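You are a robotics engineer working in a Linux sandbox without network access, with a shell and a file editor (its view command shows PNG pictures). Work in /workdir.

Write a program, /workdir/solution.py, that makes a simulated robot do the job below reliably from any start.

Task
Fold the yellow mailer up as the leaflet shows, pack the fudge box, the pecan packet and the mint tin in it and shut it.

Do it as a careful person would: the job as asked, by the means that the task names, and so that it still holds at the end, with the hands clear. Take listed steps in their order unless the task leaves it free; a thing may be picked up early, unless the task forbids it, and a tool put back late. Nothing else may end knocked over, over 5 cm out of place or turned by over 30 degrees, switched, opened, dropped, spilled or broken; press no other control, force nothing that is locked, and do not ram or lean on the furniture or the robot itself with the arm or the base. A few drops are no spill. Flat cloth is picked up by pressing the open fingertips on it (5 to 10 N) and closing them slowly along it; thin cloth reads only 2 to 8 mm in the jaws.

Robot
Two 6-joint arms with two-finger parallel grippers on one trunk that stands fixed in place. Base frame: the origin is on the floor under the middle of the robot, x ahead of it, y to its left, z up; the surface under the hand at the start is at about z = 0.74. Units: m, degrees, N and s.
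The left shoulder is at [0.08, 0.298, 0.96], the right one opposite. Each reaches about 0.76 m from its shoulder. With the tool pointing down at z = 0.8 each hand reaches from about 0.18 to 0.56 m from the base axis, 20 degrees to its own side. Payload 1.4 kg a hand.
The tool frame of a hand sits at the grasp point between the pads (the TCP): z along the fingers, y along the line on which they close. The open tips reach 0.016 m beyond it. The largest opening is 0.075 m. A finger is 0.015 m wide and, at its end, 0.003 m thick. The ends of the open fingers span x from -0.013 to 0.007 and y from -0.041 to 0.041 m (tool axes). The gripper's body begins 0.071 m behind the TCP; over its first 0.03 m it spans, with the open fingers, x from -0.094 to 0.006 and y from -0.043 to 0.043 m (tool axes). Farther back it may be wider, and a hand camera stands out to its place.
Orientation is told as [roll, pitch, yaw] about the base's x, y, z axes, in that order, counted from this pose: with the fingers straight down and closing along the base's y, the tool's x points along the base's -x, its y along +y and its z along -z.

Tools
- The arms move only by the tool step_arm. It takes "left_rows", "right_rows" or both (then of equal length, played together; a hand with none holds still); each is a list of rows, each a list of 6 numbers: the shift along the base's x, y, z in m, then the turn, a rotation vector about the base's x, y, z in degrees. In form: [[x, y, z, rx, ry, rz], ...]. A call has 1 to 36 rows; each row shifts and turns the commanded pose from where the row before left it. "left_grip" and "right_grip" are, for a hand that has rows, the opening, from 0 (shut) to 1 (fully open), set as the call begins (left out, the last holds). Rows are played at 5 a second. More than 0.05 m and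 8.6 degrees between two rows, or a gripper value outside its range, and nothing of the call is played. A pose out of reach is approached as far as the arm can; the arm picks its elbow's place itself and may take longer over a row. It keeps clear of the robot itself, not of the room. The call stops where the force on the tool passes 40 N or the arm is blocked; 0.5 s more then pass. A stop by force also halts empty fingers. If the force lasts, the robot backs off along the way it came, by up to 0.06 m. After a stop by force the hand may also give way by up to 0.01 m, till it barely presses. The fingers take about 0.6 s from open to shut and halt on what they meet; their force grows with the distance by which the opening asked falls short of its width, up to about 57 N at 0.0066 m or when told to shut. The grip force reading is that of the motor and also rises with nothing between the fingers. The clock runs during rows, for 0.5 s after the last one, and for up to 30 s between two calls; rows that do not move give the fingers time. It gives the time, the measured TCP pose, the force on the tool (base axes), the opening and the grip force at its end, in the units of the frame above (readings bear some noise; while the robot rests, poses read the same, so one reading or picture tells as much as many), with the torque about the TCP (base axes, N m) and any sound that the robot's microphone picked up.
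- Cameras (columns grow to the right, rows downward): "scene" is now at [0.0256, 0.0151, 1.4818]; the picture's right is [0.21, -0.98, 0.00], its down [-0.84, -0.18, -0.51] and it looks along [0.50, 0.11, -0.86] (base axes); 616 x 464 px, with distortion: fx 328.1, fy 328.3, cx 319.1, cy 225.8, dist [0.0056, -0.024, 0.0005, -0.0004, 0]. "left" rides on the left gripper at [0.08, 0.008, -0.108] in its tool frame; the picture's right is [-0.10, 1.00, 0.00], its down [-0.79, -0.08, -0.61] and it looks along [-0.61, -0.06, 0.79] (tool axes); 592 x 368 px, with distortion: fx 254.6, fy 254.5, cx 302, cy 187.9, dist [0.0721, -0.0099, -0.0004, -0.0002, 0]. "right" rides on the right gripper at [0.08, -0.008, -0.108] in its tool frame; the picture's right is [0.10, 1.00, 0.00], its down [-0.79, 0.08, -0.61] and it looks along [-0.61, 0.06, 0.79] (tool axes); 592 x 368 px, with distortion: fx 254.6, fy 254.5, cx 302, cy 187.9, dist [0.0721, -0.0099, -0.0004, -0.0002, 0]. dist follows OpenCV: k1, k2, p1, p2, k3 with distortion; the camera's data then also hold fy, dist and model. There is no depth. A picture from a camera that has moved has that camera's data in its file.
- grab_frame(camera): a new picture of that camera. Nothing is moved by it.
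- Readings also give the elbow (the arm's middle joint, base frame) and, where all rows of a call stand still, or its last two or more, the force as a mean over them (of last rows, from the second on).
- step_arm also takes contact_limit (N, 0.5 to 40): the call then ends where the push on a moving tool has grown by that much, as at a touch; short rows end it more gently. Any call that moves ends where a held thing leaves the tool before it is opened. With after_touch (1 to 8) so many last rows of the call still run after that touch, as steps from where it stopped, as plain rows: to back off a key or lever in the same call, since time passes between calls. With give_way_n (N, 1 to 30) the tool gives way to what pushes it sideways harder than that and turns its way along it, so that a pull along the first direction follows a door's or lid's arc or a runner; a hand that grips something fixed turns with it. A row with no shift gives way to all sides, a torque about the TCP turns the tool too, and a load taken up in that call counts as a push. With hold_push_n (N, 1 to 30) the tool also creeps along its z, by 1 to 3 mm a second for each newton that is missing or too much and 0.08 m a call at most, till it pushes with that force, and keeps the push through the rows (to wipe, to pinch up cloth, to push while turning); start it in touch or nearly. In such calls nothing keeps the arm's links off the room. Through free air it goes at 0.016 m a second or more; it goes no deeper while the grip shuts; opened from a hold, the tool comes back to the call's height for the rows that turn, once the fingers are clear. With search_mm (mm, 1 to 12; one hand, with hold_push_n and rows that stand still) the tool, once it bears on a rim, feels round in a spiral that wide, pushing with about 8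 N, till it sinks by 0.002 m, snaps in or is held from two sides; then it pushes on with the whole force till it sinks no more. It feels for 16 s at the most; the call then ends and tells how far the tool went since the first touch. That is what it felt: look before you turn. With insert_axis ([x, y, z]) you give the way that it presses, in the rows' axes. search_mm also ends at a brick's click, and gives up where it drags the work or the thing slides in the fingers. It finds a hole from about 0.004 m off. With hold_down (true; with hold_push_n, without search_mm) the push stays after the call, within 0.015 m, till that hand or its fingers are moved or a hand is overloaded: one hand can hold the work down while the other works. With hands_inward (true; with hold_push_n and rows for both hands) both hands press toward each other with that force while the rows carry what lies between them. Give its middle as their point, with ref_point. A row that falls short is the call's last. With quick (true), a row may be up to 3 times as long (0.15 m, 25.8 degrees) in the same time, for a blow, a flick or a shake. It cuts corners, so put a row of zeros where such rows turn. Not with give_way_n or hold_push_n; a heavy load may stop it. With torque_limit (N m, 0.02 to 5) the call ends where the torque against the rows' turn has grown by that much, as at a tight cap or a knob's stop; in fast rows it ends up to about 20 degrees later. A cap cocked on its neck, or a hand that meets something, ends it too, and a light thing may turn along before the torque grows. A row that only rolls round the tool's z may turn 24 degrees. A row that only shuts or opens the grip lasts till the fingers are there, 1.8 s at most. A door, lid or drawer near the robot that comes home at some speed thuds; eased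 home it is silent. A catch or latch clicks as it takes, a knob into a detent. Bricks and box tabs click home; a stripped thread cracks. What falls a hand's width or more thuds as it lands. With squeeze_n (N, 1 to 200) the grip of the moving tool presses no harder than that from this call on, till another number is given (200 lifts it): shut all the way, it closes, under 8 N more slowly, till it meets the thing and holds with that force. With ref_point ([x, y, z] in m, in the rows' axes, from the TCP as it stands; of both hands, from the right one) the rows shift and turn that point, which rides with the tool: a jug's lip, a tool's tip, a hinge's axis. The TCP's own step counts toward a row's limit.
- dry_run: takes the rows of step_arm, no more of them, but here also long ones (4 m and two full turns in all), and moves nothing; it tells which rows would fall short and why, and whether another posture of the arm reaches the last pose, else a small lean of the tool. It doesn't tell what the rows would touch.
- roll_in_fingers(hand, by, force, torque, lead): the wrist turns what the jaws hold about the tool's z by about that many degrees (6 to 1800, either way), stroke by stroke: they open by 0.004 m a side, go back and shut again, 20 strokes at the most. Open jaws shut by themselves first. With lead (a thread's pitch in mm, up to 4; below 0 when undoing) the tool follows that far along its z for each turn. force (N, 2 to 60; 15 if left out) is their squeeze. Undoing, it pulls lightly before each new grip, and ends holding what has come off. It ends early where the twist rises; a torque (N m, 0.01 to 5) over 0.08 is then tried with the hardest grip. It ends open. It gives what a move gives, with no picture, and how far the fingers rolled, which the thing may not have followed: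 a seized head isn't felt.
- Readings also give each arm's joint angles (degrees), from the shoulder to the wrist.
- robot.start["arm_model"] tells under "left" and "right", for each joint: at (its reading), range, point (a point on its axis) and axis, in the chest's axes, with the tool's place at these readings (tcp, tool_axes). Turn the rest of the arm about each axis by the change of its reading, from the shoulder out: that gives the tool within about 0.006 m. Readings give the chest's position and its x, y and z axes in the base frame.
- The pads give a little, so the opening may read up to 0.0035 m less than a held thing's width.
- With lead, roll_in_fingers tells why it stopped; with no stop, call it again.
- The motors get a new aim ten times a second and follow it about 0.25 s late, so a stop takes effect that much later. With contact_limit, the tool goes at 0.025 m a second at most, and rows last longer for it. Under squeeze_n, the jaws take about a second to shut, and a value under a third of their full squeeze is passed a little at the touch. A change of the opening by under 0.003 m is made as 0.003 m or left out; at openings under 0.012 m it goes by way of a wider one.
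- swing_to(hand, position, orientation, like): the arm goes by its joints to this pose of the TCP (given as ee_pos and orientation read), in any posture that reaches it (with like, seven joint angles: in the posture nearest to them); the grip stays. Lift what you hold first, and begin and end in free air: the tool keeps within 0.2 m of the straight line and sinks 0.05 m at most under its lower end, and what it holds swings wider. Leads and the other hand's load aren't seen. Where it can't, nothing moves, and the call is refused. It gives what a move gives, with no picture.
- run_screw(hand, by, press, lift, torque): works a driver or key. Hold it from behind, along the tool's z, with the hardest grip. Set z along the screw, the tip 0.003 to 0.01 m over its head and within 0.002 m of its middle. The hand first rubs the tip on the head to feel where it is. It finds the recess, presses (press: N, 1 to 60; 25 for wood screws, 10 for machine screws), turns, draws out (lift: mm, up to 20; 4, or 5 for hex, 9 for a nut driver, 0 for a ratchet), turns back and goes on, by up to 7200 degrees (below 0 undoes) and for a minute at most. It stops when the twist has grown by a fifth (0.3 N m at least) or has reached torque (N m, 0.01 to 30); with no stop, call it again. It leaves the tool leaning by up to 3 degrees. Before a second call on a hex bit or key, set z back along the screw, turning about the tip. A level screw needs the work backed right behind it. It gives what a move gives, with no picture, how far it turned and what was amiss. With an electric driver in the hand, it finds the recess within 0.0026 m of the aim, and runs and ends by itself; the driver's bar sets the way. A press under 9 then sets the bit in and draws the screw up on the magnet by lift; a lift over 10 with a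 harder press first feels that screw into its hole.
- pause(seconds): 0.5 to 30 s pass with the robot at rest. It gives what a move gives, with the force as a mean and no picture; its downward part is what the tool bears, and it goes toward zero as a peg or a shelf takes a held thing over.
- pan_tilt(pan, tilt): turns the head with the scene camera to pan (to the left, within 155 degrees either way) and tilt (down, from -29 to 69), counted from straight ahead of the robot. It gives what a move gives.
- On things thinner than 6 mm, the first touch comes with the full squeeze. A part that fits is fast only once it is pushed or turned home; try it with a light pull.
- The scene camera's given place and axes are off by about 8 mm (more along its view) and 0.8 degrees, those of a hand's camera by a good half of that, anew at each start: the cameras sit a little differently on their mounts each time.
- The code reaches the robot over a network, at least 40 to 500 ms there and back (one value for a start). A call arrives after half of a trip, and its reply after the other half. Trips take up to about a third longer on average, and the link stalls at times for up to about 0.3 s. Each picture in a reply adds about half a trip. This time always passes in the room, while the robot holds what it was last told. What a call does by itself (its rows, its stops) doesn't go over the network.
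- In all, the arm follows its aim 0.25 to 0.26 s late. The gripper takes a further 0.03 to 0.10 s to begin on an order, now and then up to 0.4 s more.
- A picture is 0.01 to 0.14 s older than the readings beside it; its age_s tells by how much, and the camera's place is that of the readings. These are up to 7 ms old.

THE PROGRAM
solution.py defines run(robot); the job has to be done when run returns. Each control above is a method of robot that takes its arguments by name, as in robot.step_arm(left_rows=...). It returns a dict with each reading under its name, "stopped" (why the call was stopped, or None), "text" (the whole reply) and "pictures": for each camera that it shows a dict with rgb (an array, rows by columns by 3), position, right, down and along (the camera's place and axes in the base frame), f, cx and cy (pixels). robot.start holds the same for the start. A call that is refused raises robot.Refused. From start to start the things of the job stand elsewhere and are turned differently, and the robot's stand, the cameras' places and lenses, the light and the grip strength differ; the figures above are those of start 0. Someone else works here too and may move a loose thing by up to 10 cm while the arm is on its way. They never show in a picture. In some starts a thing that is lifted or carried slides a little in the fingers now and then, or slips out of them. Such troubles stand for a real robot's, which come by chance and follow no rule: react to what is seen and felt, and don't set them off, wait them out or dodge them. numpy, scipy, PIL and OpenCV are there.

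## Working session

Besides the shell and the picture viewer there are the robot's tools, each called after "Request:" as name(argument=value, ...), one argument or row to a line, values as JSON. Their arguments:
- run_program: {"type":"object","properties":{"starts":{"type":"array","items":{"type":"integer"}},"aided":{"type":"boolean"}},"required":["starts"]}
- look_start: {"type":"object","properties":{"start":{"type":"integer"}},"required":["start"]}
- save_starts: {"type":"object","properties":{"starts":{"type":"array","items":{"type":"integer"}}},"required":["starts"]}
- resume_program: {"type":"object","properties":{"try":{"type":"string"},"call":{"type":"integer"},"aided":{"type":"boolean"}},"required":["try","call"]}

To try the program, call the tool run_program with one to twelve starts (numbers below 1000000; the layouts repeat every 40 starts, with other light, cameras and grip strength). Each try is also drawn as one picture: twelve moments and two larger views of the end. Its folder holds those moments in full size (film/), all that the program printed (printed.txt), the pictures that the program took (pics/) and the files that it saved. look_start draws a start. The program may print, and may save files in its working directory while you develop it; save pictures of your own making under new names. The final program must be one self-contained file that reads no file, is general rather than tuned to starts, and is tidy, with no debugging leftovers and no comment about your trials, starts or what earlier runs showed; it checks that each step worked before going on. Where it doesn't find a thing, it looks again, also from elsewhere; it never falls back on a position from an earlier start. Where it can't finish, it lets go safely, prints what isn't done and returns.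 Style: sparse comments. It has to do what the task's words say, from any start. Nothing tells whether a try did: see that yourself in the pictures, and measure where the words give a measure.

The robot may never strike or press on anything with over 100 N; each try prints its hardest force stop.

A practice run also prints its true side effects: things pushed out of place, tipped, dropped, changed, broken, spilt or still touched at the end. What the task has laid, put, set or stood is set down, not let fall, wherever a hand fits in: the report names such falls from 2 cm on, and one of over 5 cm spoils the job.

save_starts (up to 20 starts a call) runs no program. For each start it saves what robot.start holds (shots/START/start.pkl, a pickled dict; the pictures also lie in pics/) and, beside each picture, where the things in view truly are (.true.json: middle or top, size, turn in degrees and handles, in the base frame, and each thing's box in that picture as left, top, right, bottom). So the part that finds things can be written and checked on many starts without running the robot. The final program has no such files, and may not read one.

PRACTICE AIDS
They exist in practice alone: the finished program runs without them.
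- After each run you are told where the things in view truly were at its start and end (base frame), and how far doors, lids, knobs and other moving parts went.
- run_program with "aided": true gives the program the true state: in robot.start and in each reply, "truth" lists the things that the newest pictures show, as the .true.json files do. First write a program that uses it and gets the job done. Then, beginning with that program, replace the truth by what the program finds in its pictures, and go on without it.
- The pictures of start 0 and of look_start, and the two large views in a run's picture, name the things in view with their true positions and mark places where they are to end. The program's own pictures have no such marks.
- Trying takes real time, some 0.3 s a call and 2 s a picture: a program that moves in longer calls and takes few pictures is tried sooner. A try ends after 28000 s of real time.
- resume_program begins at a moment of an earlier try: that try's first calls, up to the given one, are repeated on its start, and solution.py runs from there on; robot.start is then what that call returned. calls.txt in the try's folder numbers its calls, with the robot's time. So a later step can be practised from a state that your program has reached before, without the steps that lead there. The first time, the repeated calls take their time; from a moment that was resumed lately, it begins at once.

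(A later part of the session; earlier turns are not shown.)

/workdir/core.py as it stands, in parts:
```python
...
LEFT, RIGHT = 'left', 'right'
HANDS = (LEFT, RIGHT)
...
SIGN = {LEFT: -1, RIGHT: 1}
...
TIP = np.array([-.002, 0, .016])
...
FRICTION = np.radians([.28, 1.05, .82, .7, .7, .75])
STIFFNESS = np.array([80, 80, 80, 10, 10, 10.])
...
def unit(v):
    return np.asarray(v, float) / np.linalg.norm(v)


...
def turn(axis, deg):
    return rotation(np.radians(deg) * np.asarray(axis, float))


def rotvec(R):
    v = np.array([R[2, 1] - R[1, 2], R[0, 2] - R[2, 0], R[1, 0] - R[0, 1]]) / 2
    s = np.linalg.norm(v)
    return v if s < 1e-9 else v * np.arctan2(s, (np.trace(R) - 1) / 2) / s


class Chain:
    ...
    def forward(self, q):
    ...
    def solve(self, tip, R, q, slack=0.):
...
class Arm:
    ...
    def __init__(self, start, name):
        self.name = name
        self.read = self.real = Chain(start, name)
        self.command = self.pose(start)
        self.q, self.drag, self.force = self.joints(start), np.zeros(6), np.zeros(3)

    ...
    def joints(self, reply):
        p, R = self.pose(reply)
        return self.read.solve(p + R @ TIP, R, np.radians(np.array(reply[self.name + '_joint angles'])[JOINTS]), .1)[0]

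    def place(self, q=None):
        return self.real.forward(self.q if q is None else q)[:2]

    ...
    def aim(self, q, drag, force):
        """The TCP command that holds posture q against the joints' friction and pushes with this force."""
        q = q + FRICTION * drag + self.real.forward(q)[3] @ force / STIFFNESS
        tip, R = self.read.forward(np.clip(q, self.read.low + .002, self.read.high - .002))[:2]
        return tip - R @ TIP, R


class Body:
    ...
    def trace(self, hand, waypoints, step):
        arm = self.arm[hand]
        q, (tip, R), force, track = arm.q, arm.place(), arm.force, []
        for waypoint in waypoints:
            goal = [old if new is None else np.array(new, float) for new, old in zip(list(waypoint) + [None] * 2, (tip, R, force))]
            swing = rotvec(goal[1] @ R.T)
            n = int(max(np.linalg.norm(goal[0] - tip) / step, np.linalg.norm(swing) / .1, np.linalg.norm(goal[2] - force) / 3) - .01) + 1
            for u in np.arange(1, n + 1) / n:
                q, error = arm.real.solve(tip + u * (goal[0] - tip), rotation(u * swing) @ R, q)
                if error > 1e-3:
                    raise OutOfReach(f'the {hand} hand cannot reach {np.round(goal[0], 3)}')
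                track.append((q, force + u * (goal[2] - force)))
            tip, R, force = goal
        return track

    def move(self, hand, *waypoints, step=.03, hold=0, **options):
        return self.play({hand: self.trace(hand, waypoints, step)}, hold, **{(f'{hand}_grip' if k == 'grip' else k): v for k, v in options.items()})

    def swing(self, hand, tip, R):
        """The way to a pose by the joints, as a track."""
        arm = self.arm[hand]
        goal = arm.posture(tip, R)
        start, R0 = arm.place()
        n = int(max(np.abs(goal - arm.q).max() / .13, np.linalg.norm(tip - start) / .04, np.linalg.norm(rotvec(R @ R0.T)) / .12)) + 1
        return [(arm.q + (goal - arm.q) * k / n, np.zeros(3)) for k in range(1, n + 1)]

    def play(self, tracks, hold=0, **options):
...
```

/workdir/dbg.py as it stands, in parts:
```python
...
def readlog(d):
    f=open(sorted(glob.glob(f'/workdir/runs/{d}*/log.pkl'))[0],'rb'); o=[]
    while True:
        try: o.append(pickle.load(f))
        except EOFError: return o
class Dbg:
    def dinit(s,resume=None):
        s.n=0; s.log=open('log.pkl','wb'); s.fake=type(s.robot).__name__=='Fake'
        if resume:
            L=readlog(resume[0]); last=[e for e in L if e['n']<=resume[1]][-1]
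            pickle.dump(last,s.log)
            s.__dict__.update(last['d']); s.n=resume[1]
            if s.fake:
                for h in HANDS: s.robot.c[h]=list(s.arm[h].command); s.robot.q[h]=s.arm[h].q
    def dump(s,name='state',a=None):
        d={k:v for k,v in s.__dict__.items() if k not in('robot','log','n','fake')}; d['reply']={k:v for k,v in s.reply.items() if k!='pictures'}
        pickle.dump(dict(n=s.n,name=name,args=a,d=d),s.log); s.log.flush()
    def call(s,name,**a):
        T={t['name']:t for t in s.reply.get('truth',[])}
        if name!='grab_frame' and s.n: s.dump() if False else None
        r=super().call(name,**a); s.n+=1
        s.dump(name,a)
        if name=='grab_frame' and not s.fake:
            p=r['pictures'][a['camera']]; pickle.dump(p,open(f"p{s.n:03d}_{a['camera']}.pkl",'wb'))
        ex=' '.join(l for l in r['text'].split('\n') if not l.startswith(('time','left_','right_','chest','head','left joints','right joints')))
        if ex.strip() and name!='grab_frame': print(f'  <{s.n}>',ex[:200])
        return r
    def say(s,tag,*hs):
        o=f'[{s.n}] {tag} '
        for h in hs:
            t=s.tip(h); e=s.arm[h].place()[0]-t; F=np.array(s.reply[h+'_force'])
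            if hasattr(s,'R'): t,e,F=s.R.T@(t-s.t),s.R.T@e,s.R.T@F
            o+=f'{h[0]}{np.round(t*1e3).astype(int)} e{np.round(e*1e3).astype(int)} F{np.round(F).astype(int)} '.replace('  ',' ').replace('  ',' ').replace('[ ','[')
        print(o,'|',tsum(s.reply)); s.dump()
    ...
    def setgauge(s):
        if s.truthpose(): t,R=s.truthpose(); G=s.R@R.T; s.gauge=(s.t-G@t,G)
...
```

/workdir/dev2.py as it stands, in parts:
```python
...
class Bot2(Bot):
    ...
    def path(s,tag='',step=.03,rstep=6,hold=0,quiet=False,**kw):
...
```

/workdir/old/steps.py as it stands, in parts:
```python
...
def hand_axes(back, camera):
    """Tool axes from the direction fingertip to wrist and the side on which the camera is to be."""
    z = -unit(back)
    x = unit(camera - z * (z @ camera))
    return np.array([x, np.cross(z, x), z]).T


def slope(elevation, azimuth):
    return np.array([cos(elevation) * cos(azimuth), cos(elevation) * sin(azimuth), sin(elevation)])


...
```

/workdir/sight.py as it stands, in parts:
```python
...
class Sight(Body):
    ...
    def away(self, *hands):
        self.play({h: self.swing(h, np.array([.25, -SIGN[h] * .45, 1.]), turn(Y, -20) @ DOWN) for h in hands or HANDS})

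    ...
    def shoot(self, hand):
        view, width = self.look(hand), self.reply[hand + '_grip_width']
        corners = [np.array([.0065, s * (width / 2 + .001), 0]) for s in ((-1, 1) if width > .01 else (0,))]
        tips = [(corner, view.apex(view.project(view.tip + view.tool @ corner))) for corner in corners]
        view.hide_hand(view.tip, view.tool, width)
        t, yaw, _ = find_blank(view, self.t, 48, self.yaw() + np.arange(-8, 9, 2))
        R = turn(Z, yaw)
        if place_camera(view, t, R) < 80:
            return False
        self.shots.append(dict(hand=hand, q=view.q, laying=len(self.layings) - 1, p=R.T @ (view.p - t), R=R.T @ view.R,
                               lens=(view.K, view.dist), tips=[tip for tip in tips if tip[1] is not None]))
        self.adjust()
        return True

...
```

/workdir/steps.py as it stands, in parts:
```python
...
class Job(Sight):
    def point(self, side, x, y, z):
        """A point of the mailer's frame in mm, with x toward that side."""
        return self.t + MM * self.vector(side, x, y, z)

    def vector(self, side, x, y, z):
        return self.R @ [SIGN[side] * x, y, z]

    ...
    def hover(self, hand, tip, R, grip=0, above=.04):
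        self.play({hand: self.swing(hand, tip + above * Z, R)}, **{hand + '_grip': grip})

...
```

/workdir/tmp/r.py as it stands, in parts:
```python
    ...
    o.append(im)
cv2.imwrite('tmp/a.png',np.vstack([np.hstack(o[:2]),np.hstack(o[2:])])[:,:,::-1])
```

View /workdir/tmp/leaf.png

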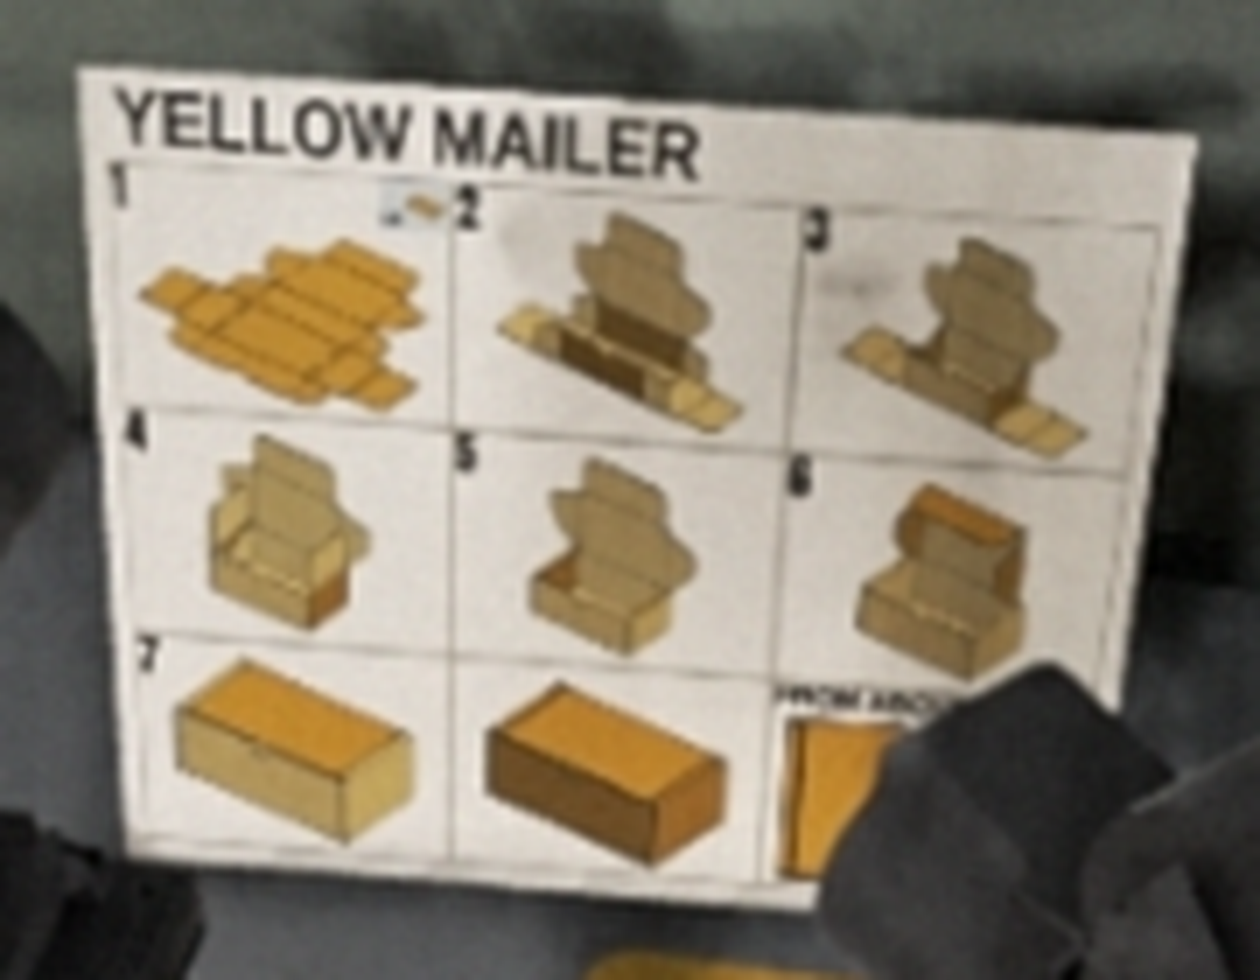

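```bash
cd /workdir; python3 - <<'E'
s=open('core.py').read()
s=s.replace("self.q, self.drag, self.force = self.joints(start), np.zeros(6), np.zeros(3)","self.q, self.drag, self.force = self.joints(start), np.zeros(6), np.zeros(6)")
s=s.replace("""        q = q + FRICTION * drag + self.real.forward(q)[3] @ force / STIFFNESS
""","""        axes, levers = self.real.forward(q)[2:]
        q = q + FRICTION * drag + np.hstack([levers, axes]) @ force / STIFFNESS
""")
s=s.replace("""            swing = rotvec(goal[1] @ R.T)
""","""            swing, goal[2] = rotvec(goal[1] @ R.T), np.r_[goal[2], 0, 0, 0][:6]
""")
s=s.replace("* k / n, np.zeros(3))","* k / n, np.zeros(6))")
open('core.py','w').write(s)
s=open('dbg.py').read()
s=s.replace("s.__dict__.update(last['d']); s.n=resume[1]","s.__dict__.update(last['d']); s.n=resume[1]\n            for a in s.arm.values(): a.force=np.r_[a.force,0,0,0][:6]")
s=s.replace("""F{np.round(F).astype(int)} '""","""F{np.round(F).astype(int)} w{s.reply[h+"_grip_width"]*1e3:.1f}/{s.reply[h+"_gripper_force"]:.0f} '""")
open('dbg.py','w').write(s)
E
cat > solution.py <<'E'
import sys; sys.path.insert(0,'/workdir')
from dbg import *
from steps import *
class B(Dbg,Job):
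    def span(s,hand,hinge,inward,length,camera,d=.008,gap=.008,N=14,sq=6,top=55):
        w=min(.075,length+d+gap)
        axis=np.cross(Z,inward)
        R0=hand_axes(Z,camera)
        inner=hinge+d*inward+.0027*Z
        def pose(a,w,n,out=0,dz=0):
            T=turn(axis,a); lever=T@inward*(w/2+.0015)
            return inner+.0015*inward-lever+dz*Z,T@R0,np.r_[-(n+out)*Z,np.cross(lever,-(n-out)*Z)]
        a0=-np.degrees(.004/w)
        tip,R,_=pose(a0,w,0)
        s.hover(hand,tip,R,grip=w/.075); s.move(hand,(tip+.008*Z,),step=.02,hold=1); s.say('above',hand)
        s.move(hand,pose(a0,w,1,1,-.002),pose(a0,w,N,1,-.002),step=.004,hold=1); s.say('pressed',hand)
        s.move(hand,pose(a0,length+d,N,1,-.002),step=.002,hold=6,grip=0,squeeze_n=sq); s.say('caught',hand)
        w=s.reply[hand+'_grip_width']
        for A in ((0,3,6),(9,12),(16,20),(25,30),(35,40),(45,50,top)):
            s.move(hand,*[pose(a,w,N,0,-.002) for a in A],step=.01); s.say(f'a{A[-1]}',hand)
        s.call('grab_frame',camera=hand)
        s.move(hand,pose(top,w+.012,N,0,-.002),grip=min(1,(w+.012)/.075),hold=3); s.say('open',hand)
def run(robot):
    b=B(robot); b.dinit(('023',25)); b.setgauge()
    k=0 if b.fake else int(os.getcwd().split('/')[-1][:3])-32
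    if k==0: b.span(LEFT,b.point(LEFT,90,-82,0),b.vector(LEFT,-1,0,0),.0483,b.vector(LEFT,0,-1,0))
    if k==1: b.span(LEFT,b.point(LEFT,35,-54,0),b.vector(LEFT,0,1,0),.065,b.vector(LEFT,-1,0,0),d=.005,top=50)
E
python3 fake.py
```

```text
[27] above l[-116 -89 2] e[2 7 7] F[-1 0 -1] w74.9/0  | M[0.4, 0.108, 0.741] y-89 t0 
[28] pressed l[-132 -96 -25] e[18 14 23] F[-1 0 -1] w74.9/0  | M[0.4, 0.108, 0.741] y-89 t0 
[29] caught l[-125 -88 -22] e[15 6 21] F[-1 0 -1] w74.9/0  | M[0.4, 0.108, 0.741] y-89 t0 
[30] a6 l[-130 -87 -13] e[10 5 18] F[-1 0 -1] w74.9/0  | M[0.4, 0.108, 0.741] y-89 t0 
[31] a12 l[-124 -85 -10] e[5 3 19] F[-1 0 -1] w74.9/0  | M[0.4, 0.108, 0.741] y-89 t0 
[32] a20 l[-115 -81 -8] e[-2 -1 22] F[-1 0 -1] w74.9/0  | M[0.4, 0.108, 0.741] y-89 t0 
[33] a30 l[-102 -76 -9] e[-12 -6 29] F[-1 0 -1] w74.9/0  | M[0.4, 0.108, 0.741] y-89 t0 
[34] a40 l[-90 -72 -13] e[-20 -10 39] F[-1 0 -1] w74.9/0  | M[0.4, 0.108, 0.741] y-89 t0 
[35] a55 l[-76 -70 -24] e[-26 -12 57] F[-1 0 -1] w74.9/0  | M[0.4, 0.108, 0.741] y-89 t0 
[37] open l[-84 -69 -10] e[-22 -13 47] F[-1 0 -1] w74.9/0  | M[0.4, 0.108, 0.741] y-89 t0 
ok t 14.9
```

Request:
resume_program(
  try="023_start0",
  call=25,
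  aided=true,
)

```text
start 0: the program ran to its end; ended at 77 s after 12 calls; force stops 0; side effects: care box front is still touched; picture: runs/032_start0/film.png
truly, at the start (base frame, m): yellow mailer middle [0.4, 0.108, 0.741], turned -89.0 degrees; fudge box middle [0.301, 0.407, 0.749], turned -158.0 degrees; yellow mailer inside top [0.404, 0.108, 0.743], turned -89.0 degrees; pecan packet middle [0.553, 0.327, 0.748], turned -106.0 degrees; mint tin middle [0.438, -0.321, 0.748], turned 178.0 degrees; yellow mailer right front ear middle [0.317, -0.007, 0.741], turned to -0.0 degrees (shut 90.0, open 0.0); yellow mailer left front ear middle [0.313, 0.22, 0.741], turned to -0.0 degrees (shut 90.0, open 0.0); yellow mailer right outer wall middle [0.402, -0.018, 0.741], turned to -0.0 degrees (shut 90.0, open 0.0); yellow mailer front wall middle [0.314, 0.106, 0.741], turned to 0.0 degrees (shut 90.0, open 0.0); yellow mailer right wall top middle [0.403, -0.054, 0.741], turned to 0.0 degrees (shut 90.0, open 0.0); yellow mailer left wall top middle [0.398, 0.27, 0.741], turned to 0.0 degrees (shut 90.0, open 0.0); yellow mailer right inner wall middle [0.403, -0.089, 0.741], turned to 0.0 degrees (shut 90.0, open 0.0); yellow mailer left inner wall middle [0.397, 0.305, 0.741], turned to 0.0 degrees (shut 90.0, open 0.0); yellow mailer left outer wall middle [0.398, 0.234, 0.741], turned to -0.0 degrees (shut 90.0, open 0.0); yellow mailer left back ear middle [0.483, 0.223, 0.741], turned to 0.0 degrees (shut 90.0, open 0.0); yellow mailer right back ear middle [0.487, -0.004, 0.741], turned to 0.0 degrees (shut 90.0, open 0.0)
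truly, at the end (base frame, m): yellow mailer middle [0.4, 0.114, 0.742], turned -90.0 degrees; fudge box middle [0.301, 0.407, 0.749], turned -158.0 degrees; pecan packet middle [0.553, 0.327, 0.748], turned -106.0 degrees; mint tin middle [0.438, -0.321, 0.748], turned 178.0 degrees; yellow mailer left front ear middle [0.316, 0.228, 0.742], turned to 1.8 degrees (shut 90.0, open 0.0); yellow mailer left outer wall middle [0.401, 0.24, 0.742], turned to 0.0 degrees (shut 90.0, open 0.0); yellow mailer front wall middle [0.314, 0.115, 0.741], turned to 0.0 degrees (shut 90.0, open 0.0); yellow mailer left wall top middle [0.401, 0.276, 0.742], turned to -0.0 degrees (shut 90.0, open 0.0); yellow mailer left inner wall middle [0.401, 0.311, 0.742], turned to -0.0 degrees (shut 90.0, open 0.0); yellow mailer back wall middle [0.486, 0.113, 0.742], turned to -0.0 degrees (shut 90.0, open 0.0); yellow mailer right front ear middle [0.314, 0.001, 0.742], turned to 0.0 degrees (shut 90.0, open 0.0); yellow mailer right outer wall middle [0.399, -0.012, 0.742], turned to -0.0 degrees (shut 90.0, open 0.0); yellow mailer left lid wing middle [0.572, 0.219, 0.742], turned to 0.0 degrees (shut 90.0, open 0.0); yellow mailer right back ear middle [0.484, 0.0, 0.742], turned to 0.0 degrees (shut 90.0, open 0.0); yellow mailer right wall top middle [0.399, -0.048, 0.742], turned to 0.0 degrees (shut 90.0, open 0.0); yellow mailer lid middle [0.571, 0.113, 0.742], turned to 0.0 degrees (shut 90.0, open 0.0)
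truly, parts that move: yellow mailer right front ear turns from 90 (shut) to 0 (open) degrees: -0 at the start, -0 to -0 on the way, 0 at the end; yellow mailer left front ear turns from 90 (shut) to 0 (open) degrees: -0 at the start, -0 to 14.1 on the way, 1.8 at the end; yellow mailer right outer wall turns from 90 (shut) to 0 (open) degrees: -0 at the start, -0 to -0 on the way, -0 at the end; yellow mailer front wall turns from 90 (shut) to 0 (open) degrees: 0 at the start, 0 to 0 on the way, 0 at the end; yellow mailer right wall top turns from 90 (shut) to 0 (open) degrees: 0 at the start, 0 to 0 on the way, 0 at the end; yellow mailer left wall top turns from 90 (shut) to 0 (open) degrees: 0 at the start, 0 to 0 on the way, -0 at the end; yellow mailer right inner wall turns from 90 (shut) to 0 (open) degrees: 0 at the start, 0 to 0 on the way, 0 at the end; yellow mailer left inner wall turns from 90 (shut) to 0 (open) degrees: 0 at the start, 0 to 0 on the way, -0 at the end
[27] above l[-115 -86 4] e[0 4 4] F[0 -1 2] w64.0/0  | M[0.4, 0.108, 0.741] y-89 t0 
[28] pressed l[-116 -86 2] e[2 4 -4] F[2 0 25] w63.6/0  | M[0.4, 0.108, 0.741] y-89 t0 
[29] caught l[-116 -86 2] e[6 4 -4] F[-1 -1 23] w61.2/4  | M[0.4, 0.109, 0.742] y-89 t0 
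[30] a6 l[-113 -86 7] e[1 4 -3] F[-1 -1 18] w53.8/6  | M[0.4, 0.108, 0.742] y-89 t0 lfe=7 
[31] a12 l[-112 -86 10] e[0 4 -3] F[-1 -2 18] w53.4/4  | M[0.4, 0.108, 0.742] y-89 t0 lfe=14 
[32] a20 l[-107 -84 12] e[-3 2 -1] F[0 -1 17] w38.6/0  | M[0.4, 0.11, 0.742] y-89 t0 lfe=2 
[33] a30 l[-100 -83 11] e[-8 1 5] F[0 -3 11] w18.3/0  | M[0.4, 0.112, 0.742] y-90 t0 lfe=2 
[34] a40 l[-94 -82 7] e[-11 0 14] F[0 -1 10] w0.0/0  | M[0.4, 0.114, 0.742] y-90 t0 lfe=2 
[35] a55 l[-91 -82 8] e[-8 0 19] F[-1 -2 10] w0.0/0  | M[0.4, 0.114, 0.742] y-90 t0 lfe=2 
[37] open l[-111 -82 39] e[9 0 -7] F[1 1 14] w71.8/0  | M[0.4, 0.114, 0.742] y-90 t0 lfe=2
```

Request:
resume_program(
  try="023_start0",
  call=25,
  aided=true,
)

```text
start 0: the program crashed; ended at 77 s after 9 calls; force stops 0; side effects: care box front is still touched; picture: runs/033_start0/film.png
truly, at the start (base frame, m): yellow mailer middle [0.4, 0.108, 0.741], turned -89.0 degrees; fudge box middle [0.301, 0.407, 0.749], turned -158.0 degrees; yellow mailer inside top [0.404, 0.108, 0.743], turned -89.0 degrees; pecan packet middle [0.553, 0.327, 0.748], turned -106.0 degrees; mint tin middle [0.438, -0.321, 0.748], turned 178.0 degrees; yellow mailer right front ear middle [0.317, -0.007, 0.741], turned to -0.0 degrees (shut 90.0, open 0.0); yellow mailer left front ear middle [0.313, 0.22, 0.741], turned to -0.0 degrees (shut 90.0, open 0.0); yellow mailer right outer wall middle [0.402, -0.018, 0.741], turned to -0.0 degrees (shut 90.0, open 0.0); yellow mailer front wall middle [0.314, 0.106, 0.741], turned to 0.0 degrees (shut 90.0, open 0.0); yellow mailer right wall top middle [0.403, -0.054, 0.741], turned to 0.0 degrees (shut 90.0, open 0.0); yellow mailer left wall top middle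 [0.398, 0.27, 0.741], turned to 0.0 degrees (shut 90.0, open 0.0); yellow mailer right inner wall middle [0.403, -0.089, 0.741], turned to 0.0 degrees (shut 90.0, open 0.0); yellow mailer left inner wall middle [0.397, 0.305, 0.741], turned to 0.0 degrees (shut 90.0, open 0.0); yellow mailer left outer wall middle [0.398, 0.234, 0.741], turned to -0.0 degrees (shut 90.0, open 0.0); yellow mailer left back ear middle [0.483, 0.223, 0.741], turned to 0.0 degrees (shut 90.0, open 0.0); yellow mailer right back ear middle [0.487, -0.004, 0.741], turned to 0.0 degrees (shut 90.0, open 0.0)
truly, at the end (base frame, m): yellow mailer middle [0.396, 0.107, 0.742], turned -89.0 degrees; fudge box middle [0.301, 0.407, 0.749], turned -158.0 degrees; yellow mailer inside top [0.4, 0.107, 0.743], turned -89.0 degrees; pecan packet middle [0.553, 0.327, 0.748], turned -106.0 degrees; mint tin middle [0.438, -0.321, 0.748], turned 178.0 degrees; yellow mailer front wall middle [0.309, 0.105, 0.744], turned to 3.9 degrees (shut 90.0, open 0.0); yellow mailer left front ear middle [0.308, 0.219, 0.744], turned to 0.0 degrees (shut 90.0, open 0.0); yellow mailer left outer wall middle [0.393, 0.233, 0.742], turned to 0.3 degrees (shut 90.0, open 0.0); yellow mailer left wall top middle [0.392, 0.269, 0.742], turned to -0.0 degrees (shut 90.0, open 0.0); yellow mailer back wall middle [0.482, 0.109, 0.742], turned to -0.2 degrees (shut 90.0, open 0.0); yellow mailer right front ear middle [0.313, -0.008, 0.744], turned to 0.0 degrees (shut 90.0, open 0.0); yellow mailer left back ear middle [0.478, 0.223, 0.742], turned to 0.0 degrees (shut 90.0, open 0.0); yellow mailer left inner wall middle [0.391, 0.304, 0.742], turned to -0.0 degrees (shut 90.0, open 0.0); yellow mailer right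 outer wall middle [0.398, -0.019, 0.742], turned to 0.1 degrees (shut 90.0, open 0.0); yellow mailer right back ear middle [0.483, -0.005, 0.742], turned to 0.1 degrees (shut 90.0, open 0.0); yellow mailer right wall top middle [0.399, -0.055, 0.742], turned to -0.0 degrees (shut 90.0, open 0.0)
truly, parts that move: yellow mailer right front ear turns from 90 (shut) to 0 (open) degrees: -0 at the start, -0 to -0 on the way, 0 at the end; yellow mailer left front ear turns from 90 (shut) to 0 (open) degrees: -0 at the start, -0 to -0 on the way, 0 at the end; yellow mailer right outer wall turns from 90 (shut) to 0 (open) degrees: -0 at the start, -0 to 0.1 on the way, 0.1 at the end; yellow mailer front wall turns from 90 (shut) to 0 (open) degrees: 0 at the start, 0 to 16.1 on the way, 3.9 at the end; yellow mailer right wall top turns from 90 (shut) to 0 (open) degrees: 0 at the start, 0 to 0 on the way, -0 at the end; yellow mailer left wall top turns from 90 (shut) to 0 (open) degrees: 0 at the start, 0 to 0 on the way, -0 at the end; yellow mailer right inner wall turns from 90 (shut) to 0 (open) degrees: 0 at the start, 0 to 0 on the way, 0 at the end; yellow mailer left inner wall turns from 90 (shut) to 0 (open) degrees: 0 at the start, 0 to 0 on the way, -0 at the end
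[27] above l[-38 -91 4] e[3 5 4] F[0 -1 2] w74.9/0  | M[0.4, 0.108, 0.742] y-89 t0 
[28] pressed l[-41 -97 0] e[6 10 -1] F[-4 1 26] w74.9/0  | M[0.4, 0.108, 0.741] y-89 t0 
[29] caught l[-41 -91 1] e[6 7 -3] F[-3 -4 25] w66.7/8  | M[0.4, 0.108, 0.742] y-89 t0 
[30] a6 l[-40 -89 8] e[5 7 -4] F[-3 -2 20] w66.3/7  | M[0.4, 0.108, 0.741] y-89 t0 F=10 
[31] a12 l[-40 -87 12] e[5 6 -4] F[-2 -3 19] w65.9/5  | M[0.4, 0.108, 0.741] y-89 t0 F=16 
[32] a20 l[-40 -85 15] e[5 5 -2] F[-1 -1 16] w54.2/0  | M[0.401, 0.108, 0.742] y-89 t0 F=3 
[33] a30 l[-40 -78 15] e[5 0 3] F[0 -1 14] w36.7/0  | M[0.398, 0.108, 0.742] y-89 t0 F=4 
[34] a40 l[-40 -71 13] e[5 -3 10] F[-1 -2 9] w17.9/0  | M[0.396, 0.107, 0.742] y-89 t0 F=4 
Traceback (most recent call last):
  File "solution.py", line 27, in run
    if k==1: b.span(LEFT,b.point(LEFT,35,-54,0),b.vector(LEFT,0,1,0),.065,b.vector(LEFT,-1,0,0),d=.005,top=50)
             ~~~~~~^^^^^^^^^^^^^^^^^^^^^^^^^^^^^^^^^^^^^^^^^^^^^^^^^^^^^^^^^^^^^^^^^^^^^^^^^^^^^^^^^^^^^^^^^^^
  File "solution.py", line 20, in span
    s.move(hand,*[pose(a,w,N,0,-.002) for a in A],step=.01); s.say(f'a{A[-1]}',hand)
    ~~~~~~^^^^^^^^^^^^^^^^^^^^^^^^^^^^^^^^^^^^^^^^^^^^^^^^^
  File "/workdir/core.py", line 165, in move
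    return self.play({hand: self.trace(hand, waypoints, step)}, hold, **{(f'{hand}_grip' if k == 'grip' else k): v for k, v in options.items()})
                            ~~~~~~~~~~^^^^^^^^^^^^^^^^^^^^^^^
  File "/workdir/core.py", line 159, in trace
    raise OutOfReach(f'the {hand} hand cannot reach {np.round(goal[0], 3)}')
core.OutOfReach: the left hand cannot reach [0.336 0.15  0.767]
```

```bash
cd /workdir; cat > tmp/an4.py <<'E'
import sys; sys.path.insert(0,'/workdir')
from dbg import *
for run,name,u in(('032','left front ear',(1,0,0)),('033','front wall',(0,1,0))):
    L=readlog(run); seen=set()
    for e in L:
        if e['n'] in seen or e['n']<27: continue
        seen.add(e['n']); d=e['d']; r=d['reply']; a=d['arm']['left']; tip,R=a.place(a.joints(r)); w=r['left_grip_width']
        iw=d['R']@np.array(u,float); yy=R[:,1]*np.sign(R[:,1]@iw)
        T={t['name']:t for t in r['truth']}
        print(e['n'],r['time'],'roll %.1f'%np.degrees(np.arcsin(-yy[2])),'inner',np.round(d['R'].T@(tip+yy*w/2-d['t'])*1e3,1),'outer',np.round(d['R'].T@(tip-yy*w/2-d['t'])*1e3,1),T['yellow mailer '+name]['now'],w,r['left_gripper_force'])
E
python3 tmp/an4.py; ls runs/032_start0 runs/032_start0/film runs/032_start0/pics
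```

```text
27 63.4 roll -3.2 inner [-82.6 -86.5   6.1] outer [-146.5  -86.2    2.6] -0.0 0.064 0.1
28 65.9 roll -1.8 inner [-84.7 -85.8   3.1] outer [-148.3  -86.     1.2] 0.0 0.0636 0.1
29 68.1 roll -1.7 inner [-85.1 -85.7   3.4] outer [-146.3  -85.8    1.6] 0.0 0.0612 3.9
30 69.3 roll 5.7 inner [-86.3 -85.9   4.3] outer [-139.8  -85.7    9.7] 7.0 0.0538 6.5
31 70.5 roll 12.1 inner [-85.9 -85.9   4.8] outer [-138.2  -85.6   16. ] 14.1 0.0534 4.3
32 72.2 roll 19.6 inner [-89.2 -84.4   5.7] outer [-125.6  -84.3   18.7] 1.8 0.0386 0.0
33 73.3 roll 28.2 inner [-92.2 -83.3   6.9] outer [-108.3  -83.4   15.6] 1.8 0.0183 0.0
34 74.3 roll 36.9 inner [-94.3 -82.1   7.4] outer [-94.3 -82.1   7.4] 1.8 0.0 0.0
35 75.6 roll 52.3 inner [-91.3 -82.2   7.8] outer [-91.3 -82.2   7.8] 1.8 0.0 0.0
36 75.6 roll 52.3 inner [-91.3 -82.2   7.8] outer [-91.3 -82.2   7.8] 1.8 0.0 0.0
37 77.3 roll 57.3 inner [-91.8 -82.7   8.3] outer [-130.5  -81.1   68.7] 1.8 0.0718 0.0
27 66.0 roll -2.1 inner [-38.2 -54.    5.6] outer [ -38.3 -128.8    2.8] 0.0 0.0749 0.1
28 68.4 roll -1.0 inner [-40.8 -59.2   0.3] outer [ -40.8 -134.1   -1. ] 0.0 0.0749 0.1
29 70.7 roll -1.0 inner [-41.  -57.3   1.9] outer [ -40.8 -124.     0.7] 0.2 0.0667 8.1
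30 71.9 roll 7.7 inner [-40.  -55.9   3.5] outer [ -39.7 -121.6   12.4] 9.8 0.0663 6.6
31 73.0 roll 13.6 inner [-40.5 -55.4   4.2] outer [ -40.1 -119.5   19.7] 16.1 0.0659 5.2
32 74.6 roll 21.6 inner [-39.9 -59.9   5. ] outer [ -39.8 -110.3   24.9] 3.2 0.0542 0.0
33 75.7 roll 30.0 inner [-40.3 -61.7   6.2] outer [-40.1 -93.5  24.5] 3.7 0.0367 0.2
34 76.7 roll 38.9 inner [-40.1 -64.2   7.4] outer [-39.9 -78.1  18.6] 3.9 0.0179 0.0
runs/032_start0:
calls.txt
film
film.png
log.pkl
p036_left.pkl
pics
printed.txt
solution.py

runs/032_start0/film:
00_60s.png
01_60s.png
02_60s.png
03_60s.png
04_66s.png
05_66s.png
06_72s.png
07_72s.png
08_77s.png
09_77s.png
10_77s.png
11_77s.png

runs/032_start0/pics:
035_scene.json
035_scene.png
048_left.json
048_left.png
```

```bash
cd /workdir; cat > tmp/an5.py <<'E'
import sys; sys.path.insert(0,'/workdir')
from dbg import *
np.set_printoptions(precision=2,suppress=True,linewidth=220)
for run in ['022_start0','022_start3','022_start23','022_start13']:
    L=readlog(run); seen=set(); print(run)
    for e in L:
        if e['n'] in seen or e['name']!='step_arm': continue
        seen.add(e['n']); d=e['d']; r=d['reply']
        for h in HANDS:
            if h+'_rows' not in e['args']: continue
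            a=d['arm'][h]; q=a.joints(r); p,R=a.command
            qc=a.read.solve(p+R@TIP,R,q)[0]
            if run in('022_start0','022_start3') and h=='left': print(e['n'],h[0],np.degrees(q).round(),'drag',a.drag.round(1),'cmd-read',np.degrees(qc-q),'des-read',np.degrees(a.q-q))
E
python3 tmp/an5.py | cut -c1-220
```

```text
022_start0Traceback (most recent call last):
  File "/workdir/tmp/an5.py", line 11, in <module>
    a=d['arm'][h]; q=a.joints(r); p,R=a.command
                     ~~~~~~~~^^^
  File "/workdir/core.py", line 109, in joints
    return self.read.solve(p + R @ TIP, R, np.radians(np.array(reply[self.name + '_joint angles'])[JOINTS]), .1)[0]
           ^^^^^^^^^
AttributeError: 'Arm' object has no attribute 'read'
```

```bash
cd /workdir; cp solution.py old/span1.py; cat > solution.py <<'E'
import sys; sys.path.insert(0,'/workdir')
from dbg import *
from steps import *
class B(Dbg,Job):
    pass
def run(robot):
    b=B(robot); b.dinit(); rng=np.random.default_rng(1)
    b.away()
    for i in range(14):
        T={}
        for h in HANDS:
            s=-SIGN[h]
            while True:
                p=np.array([rng.uniform(.27,.52),s*rng.uniform(.13,.3),rng.uniform(.85,.92)]); R=hand_axes(slope(rng.uniform(40,90),s*rng.uniform(60,200)),slope(0,s*rng.uniform(100,220)))
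                try: T[h]=b.swing(h,p,R); break
                except OutOfReach: pass
        b.play(T,rng.integers(0,3))
        for j in range(4):
            try: b.play({h:b.trace(h,[(b.arm[h].place()[0]+rng.normal(size=3)*[.003,.01,.003,.02][j],turn(unit(rng.normal(size=3)),[1,4,1,8][j])@b.arm[h].place()[1])],[.004,.01,.02,.02][j]) for h in HANDS},j%2)
            except OutOfReach: pass
        if i%4==0: b.call('pause',seconds=2)
E
python3 fake.py
```

```text
ok t 106.39999999999999
```

Request:
run_program(
  starts=[3,23],
  aided=true,
)

```text
start 3: the program ran to its end; ended at 133 s after 74 calls; force stops 0; side effects: none; picture: runs/034_start3/film.png
truly, at the start (base frame, m): yellow mailer middle [0.41, -0.002, 0.741], turned -82.0 degrees; fudge box middle [0.449, 0.353, 0.749], turned -135.0 degrees; yellow mailer inside top [0.414, -0.002, 0.743], turned -82.0 degrees; pecan packet middle [0.5, 0.255, 0.748], turned 175.0 degrees; mint tin middle [0.437, -0.379, 0.748], turned 167.0 degrees; yellow mailer left inner wall middle [0.381, 0.193, 0.741], turned to 0.0 degrees (shut 90.0, open 0.0); yellow mailer right front ear middle [0.342, -0.127, 0.741], turned to -0.0 degrees (shut 90.0, open 0.0); yellow mailer left wall top middle [0.386, 0.158, 0.741], turned to 0.0 degrees (shut 90.0, open 0.0); yellow mailer left outer wall middle [0.391, 0.122, 0.741], turned to -0.0 degrees (shut 90.0, open 0.0); yellow mailer front wall middle [0.324, -0.015, 0.741], turned to 0.0 degrees (shut 90.0, open 0.0); yellow mailer left front ear middle [0.309, 0.098, 0.741], turned to -0.0 degrees (shut 90.0, open 0.0); yellow mailer right outer wall middle [0.428, -0.127, 0.741], turned to -0.0 degrees (shut 90.0, open 0.0);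 yellow mailer right wall top middle [0.433, -0.162, 0.741], turned to 0.0 degrees (shut 90.0, open 0.0); yellow mailer left back ear middle [0.477, 0.123, 0.741], turned to 0.0 degrees (shut 90.0, open 0.0); yellow mailer right inner wall middle [0.439, -0.197, 0.741], turned to 0.0 degrees (shut 90.0, open 0.0); yellow mailer right back ear middle [0.511, -0.102, 0.741], turned to 0.0 degrees (shut 90.0, open 0.0)
truly, at the end (base frame, m): yellow mailer middle [0.41, -0.002, 0.741], turned -82.0 degrees; fudge box middle [0.449, 0.353, 0.749], turned -135.0 degrees; yellow mailer inside top [0.414, -0.002, 0.743], turned -82.0 degrees; pecan packet middle [0.5, 0.255, 0.748], turned 175.0 degrees; mint tin middle [0.437, -0.379, 0.748], turned 167.0 degrees; yellow mailer right inner wall middle [0.439, -0.197, 0.741], turned to 0.0 degrees (shut 90.0, open 0.0); yellow mailer right wall top middle [0.433, -0.162, 0.741], turned to 0.0 degrees (shut 90.0, open 0.0); yellow mailer right outer wall middle [0.428, -0.127, 0.741], turned to -0.0 degrees (shut 90.0, open 0.0); yellow mailer right front ear middle [0.342, -0.127, 0.741], turned to -0.0 degrees (shut 90.0, open 0.0); yellow mailer left inner wall middle [0.381, 0.193, 0.741], turned to 0.0 degrees (shut 90.0, open 0.0); yellow mailer right back ear middle [0.511, -0.102, 0.741], turned to 0.0 degrees (shut 90.0, open 0.0); yellow mailer left wall top middle [0.386, 0.158, 0.741], turned to 0.0 degrees (shut 90.0, open 0.0); yellow mailer left front ear middle [0.309, 0.098, 0.741], turned to -0.0 degrees (shut 90.0, open 0.0); yellow mailer left outer wall middle [0.391, 0.122, 0.741], turned to -0.0 degrees (shut 90.0, open 0.0); yellow mailer front wall middle [0.324, -0.015, 0.741], turned to 0.0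 degrees (shut 90.0, open 0.0); yellow mailer right lid wing middle [0.595, -0.082, 0.741], turned to 0.0 degrees (shut 90.0, open 0.0)
truly, parts that move: yellow mailer left inner wall turns from 90 (shut) to 0 (open) degrees: 0 at the start, 0 to 0 on the way, 0 at the end; yellow mailer right front ear turns from 90 (shut) to 0 (open) degrees: -0 at the start, -0 to -0 on the way, -0 at the end; yellow mailer left wall top turns from 90 (shut) to 0 (open) degrees: 0 at the start, 0 to 0 on the way, 0 at the end; yellow mailer left outer wall turns from 90 (shut) to 0 (open) degrees: -0 at the start, -0 to -0 on the way, -0 at the end; yellow mailer front wall turns from 90 (shut) to 0 (open) degrees: 0 at the start, 0 to 0 on the way, 0 at the end; yellow mailer left front ear turns from 90 (shut) to 0 (open) degrees: -0 at the start, -0 to -0 on the way, -0 at the end; yellow mailer right outer wall turns from 90 (shut) to 0 (open) degrees: -0 at the start, -0 to -0 on the way, -0 at the end; yellow mailer right wall top turns from 90 (shut) to 0 (open) degrees: 0 at the start, 0 to 0 on the way, 0 at the end
  <68> right hand out of reach, approached as far as the arm can: row 2 (row 2: the arm would meet the robot's body; short by 0.016 m and 3.0 degrees)

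start 23: the program ran to its end; ended at 116 s after 74 calls; force stops 0; side effects: none; picture: runs/034_start23/film.png
truly, at the start (base frame, m): yellow mailer middle [0.434, 0.005, 0.741], turned -94.0 degrees; fudge box middle [0.313, 0.367, 0.749], turned 44.0 degrees; yellow mailer inside top [0.438, 0.005, 0.743], turned -94.0 degrees; pecan packet middle [0.575, 0.275, 0.748], turned 125.0 degrees; mint tin middle [0.409, -0.323, 0.748], turned -47.0 degrees; yellow mailer right front ear middle [0.342, -0.103, 0.741], turned to -0.0 degrees (shut 90.0, open 0.0); yellow mailer left front ear middle [0.357, 0.124, 0.741], turned to -0.0 degrees (shut 90.0, open 0.0); yellow mailer front wall middle [0.348, 0.011, 0.741], turned to 0.0 degrees (shut 90.0, open 0.0); yellow mailer left inner wall middle [0.447, 0.202, 0.741], turned to 0.0 degrees (shut 90.0, open 0.0); yellow mailer left wall top middle [0.445, 0.167, 0.741], turned to 0.0 degrees (shut 90.0, open 0.0); yellow mailer right outer wall middle [0.426, -0.121, 0.741], turned to -0.0 degrees (shut 90.0, open 0.0); yellow mailer left outer wall middle [0.442, 0.131, 0.741], turned to -0.0 degrees (shut 90.0, open 0.0); yellow mailer right wall top middle [0.423, -0.156, 0.741], turned to 0.0 degrees (shut 90.0, open 0.0); yellow mailer right inner wall middle [0.421, -0.192, 0.741], turned to 0.0 degrees (shut 90.0, open 0.0); yellow mailer right back ear middle [0.511, -0.114, 0.741], turned to 0.0 degrees (shut 90.0, open 0.0); yellow mailer left back ear middle [0.526, 0.113, 0.741], turned to 0.0 degrees (shut 90.0, open 0.0)
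truly, at the end (base frame, m): yellow mailer middle [0.434, 0.005, 0.741], turned -94.0 degrees; fudge box middle [0.313, 0.367, 0.749], turned 44.0 degrees; yellow mailer inside top [0.438, 0.005, 0.743], turned -94.0 degrees; pecan packet middle [0.575, 0.275, 0.748], turned 125.0 degrees; mint tin middle [0.409, -0.323, 0.748], turned -47.0 degrees; yellow mailer right inner wall middle [0.421, -0.192, 0.741], turned to 0.0 degrees (shut 90.0, open 0.0); yellow mailer right wall top middle [0.423, -0.156, 0.741], turned to 0.0 degrees (shut 90.0, open 0.0); yellow mailer right outer wall middle [0.426, -0.121, 0.741], turned to -0.0 degrees (shut 90.0, open 0.0); yellow mailer right front ear middle [0.342, -0.103, 0.741], turned to -0.0 degrees (shut 90.0, open 0.0); yellow mailer right back ear middle [0.511, -0.114, 0.741], turned to 0.0 degrees (shut 90.0, open 0.0); yellow mailer left front ear middle [0.357, 0.124, 0.741], turned to -0.0 degrees (shut 90.0, open 0.0); yellow mailer left inner wall middle [0.447, 0.202, 0.741], turned to 0.0 degrees (shut 90.0, open 0.0); yellow mailer left wall top middle [0.445, 0.167, 0.741], turned to 0.0 degrees (shut 90.0, open 0.0); yellow mailer left outer wall middle [0.442, 0.131, 0.741], turned to -0.0 degrees (shut 90.0, open 0.0); yellow mailer right lid wing middle [0.598, -0.112, 0.741], turned to 0.0 degrees (shut 90.0, open 0.0); yellow mailer front wall middle [0.348, 0.011, 0.741], turned to 0.0 degrees (shut 90.0, open 0.0)
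truly, parts that move: yellow mailer right front ear turns from 90 (shut) to 0 (open) degrees: -0 at the start, -0 to -0 on the way, -0 at the end; yellow mailer left front ear turns from 90 (shut) to 0 (open) degrees: -0 at the start, -0 to -0 on the way, -0 at the end; yellow mailer front wall turns from 90 (shut) to 0 (open) degrees: 0 at the start, 0 to 0 on the way, 0 at the end; yellow mailer left inner wall turns from 90 (shut) to 0 (open) degrees: 0 at the start, 0 to 0 on the way, 0 at the end; yellow mailer left wall top turns from 90 (shut) to 0 (open) degrees: 0 at the start, 0 to 0 on the way, 0 at the end; yellow mailer right outer wall turns from 90 (shut) to 0 (open) degrees: -0 at the start, -0 to -0 on the way, -0 at the end; yellow mailer left outer wall turns from 90 (shut) to 0 (open) degrees: -0 at the start, -0 to -0 on the way, -0 at the end; yellow mailer right wall top turns from 90 (shut) to 0 (open) degrees: 0 at the start, 0 to 0 on the way, 0 at the end
  <68> right hand out of reach, approached as far as the arm can: row 2 (row 2: the arm would meet the robot's body; short by 0.015 m and 3.0 degrees)
```

```bash
cd /workdir; cat > tmp/an5.py <<'E'
import sys; sys.path.insert(0,'/workdir')
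from dbg import *
import matplotlib; matplotlib.use('Agg'); import matplotlib.pyplot as plt
np.set_printoptions(precision=2,suppress=True,linewidth=220)
fig,ax=plt.subplots(4,6,figsize=(20,12)); D={}
for i,run in enumerate(['034_start3','034_start23']):
    L=readlog(run); 
    for k,h in enumerate(HANDS):
        seen=set(); rows=[]; last=None
        for e in L:
            if e['n'] in seen or e['n']>=68: continue
            seen.add(e['n']); d=e['d']; r=d['reply']
            a=d['arm'][h]; q=a.joints(r); p,R=a.command
            qc=a.read.solve(p+R@TIP,R,q)[0]
            if last is not None: rows.append(np.degrees([q,qc-q,q-last,a.q-q,np.radians(a.drag)]))
            last=q
        rows=np.array(rows); D[run,h]=rows
        for j in range(6):
            ax[2*i+k,j].scatter(np.clip(rows[:,2,j],-5,5),rows[:,1,j],c=rows[:,0,1],s=14); ax[2*i+k,j].grid(); ax[2*i+k,j].set_title(f'{run} {h} j{j}')
plt.tight_layout(); plt.savefig('tmp/a.png',dpi=80); pickle.dump(D,open('tmp/fr.pkl','wb'))
E
python3 tmp/an5.py
```

```text
Traceback (most recent call last):
  File "/workdir/tmp/an5.py", line 3, in <module>
    import matplotlib; matplotlib.use('Agg'); import matplotlib.pyplot as plt
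    ^^^^^^^^^^^^^^^^^
ModuleNotFoundError: No module named 'matplotlib'
```

```bash
cd /workdir; cat > tmp/an5.py <<'E'
import sys; sys.path.insert(0,'/workdir')
from dbg import *
np.set_printoptions(precision=2,suppress=True,linewidth=220)
D={}; im=np.full((4*220,6*260,3),255,np.uint8)
for i,run in enumerate(['034_start3','034_start23']):
    L=readlog(run); 
    for k,h in enumerate(HANDS):
        seen=set(); rows=[]; last=None
        for e in L:
            if e['n'] in seen or e['n']>=68: continue
            seen.add(e['n']); d=e['d']; r=d['reply']
            a=d['arm'][h]; q=a.joints(r); p,R=a.command
            qc=a.read.solve(p+R@TIP,R,q)[0]
            if last is not None: rows.append(np.degrees([q,qc-q,q-last,a.q-q,np.radians(a.drag)]))
            last=q
        rows=np.array(rows); D[run,h]=rows
        for j in range(6):
            cx,cy=j*260+130,(2*i+k)*220+110
            for v in(-2,-1,0,1,2): cv2.line(im,(cx-120,cy-int(v*45)),(cx+120,cy-int(v*45)),(200,200,200) if v else (0,0,0))
            cv2.line(im,(cx,cy-100),(cx,cy+100),(0,0,0))
            for r in rows: cv2.circle(im,(cx+int(np.clip(r[2,j],-5,5)*22),cy-int(r[1,j]*45)),3,(int(np.clip((r[0,1]-10)*4,0,255)),0,int(np.clip(255-(r[0,1]-10)*4,0,255))),-1)
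cv2.imwrite('tmp/a.png',im); pickle.dump(D,open('tmp/fr.pkl','wb'))
E
python3 tmp/an5.py
```

```text
(no output)
```

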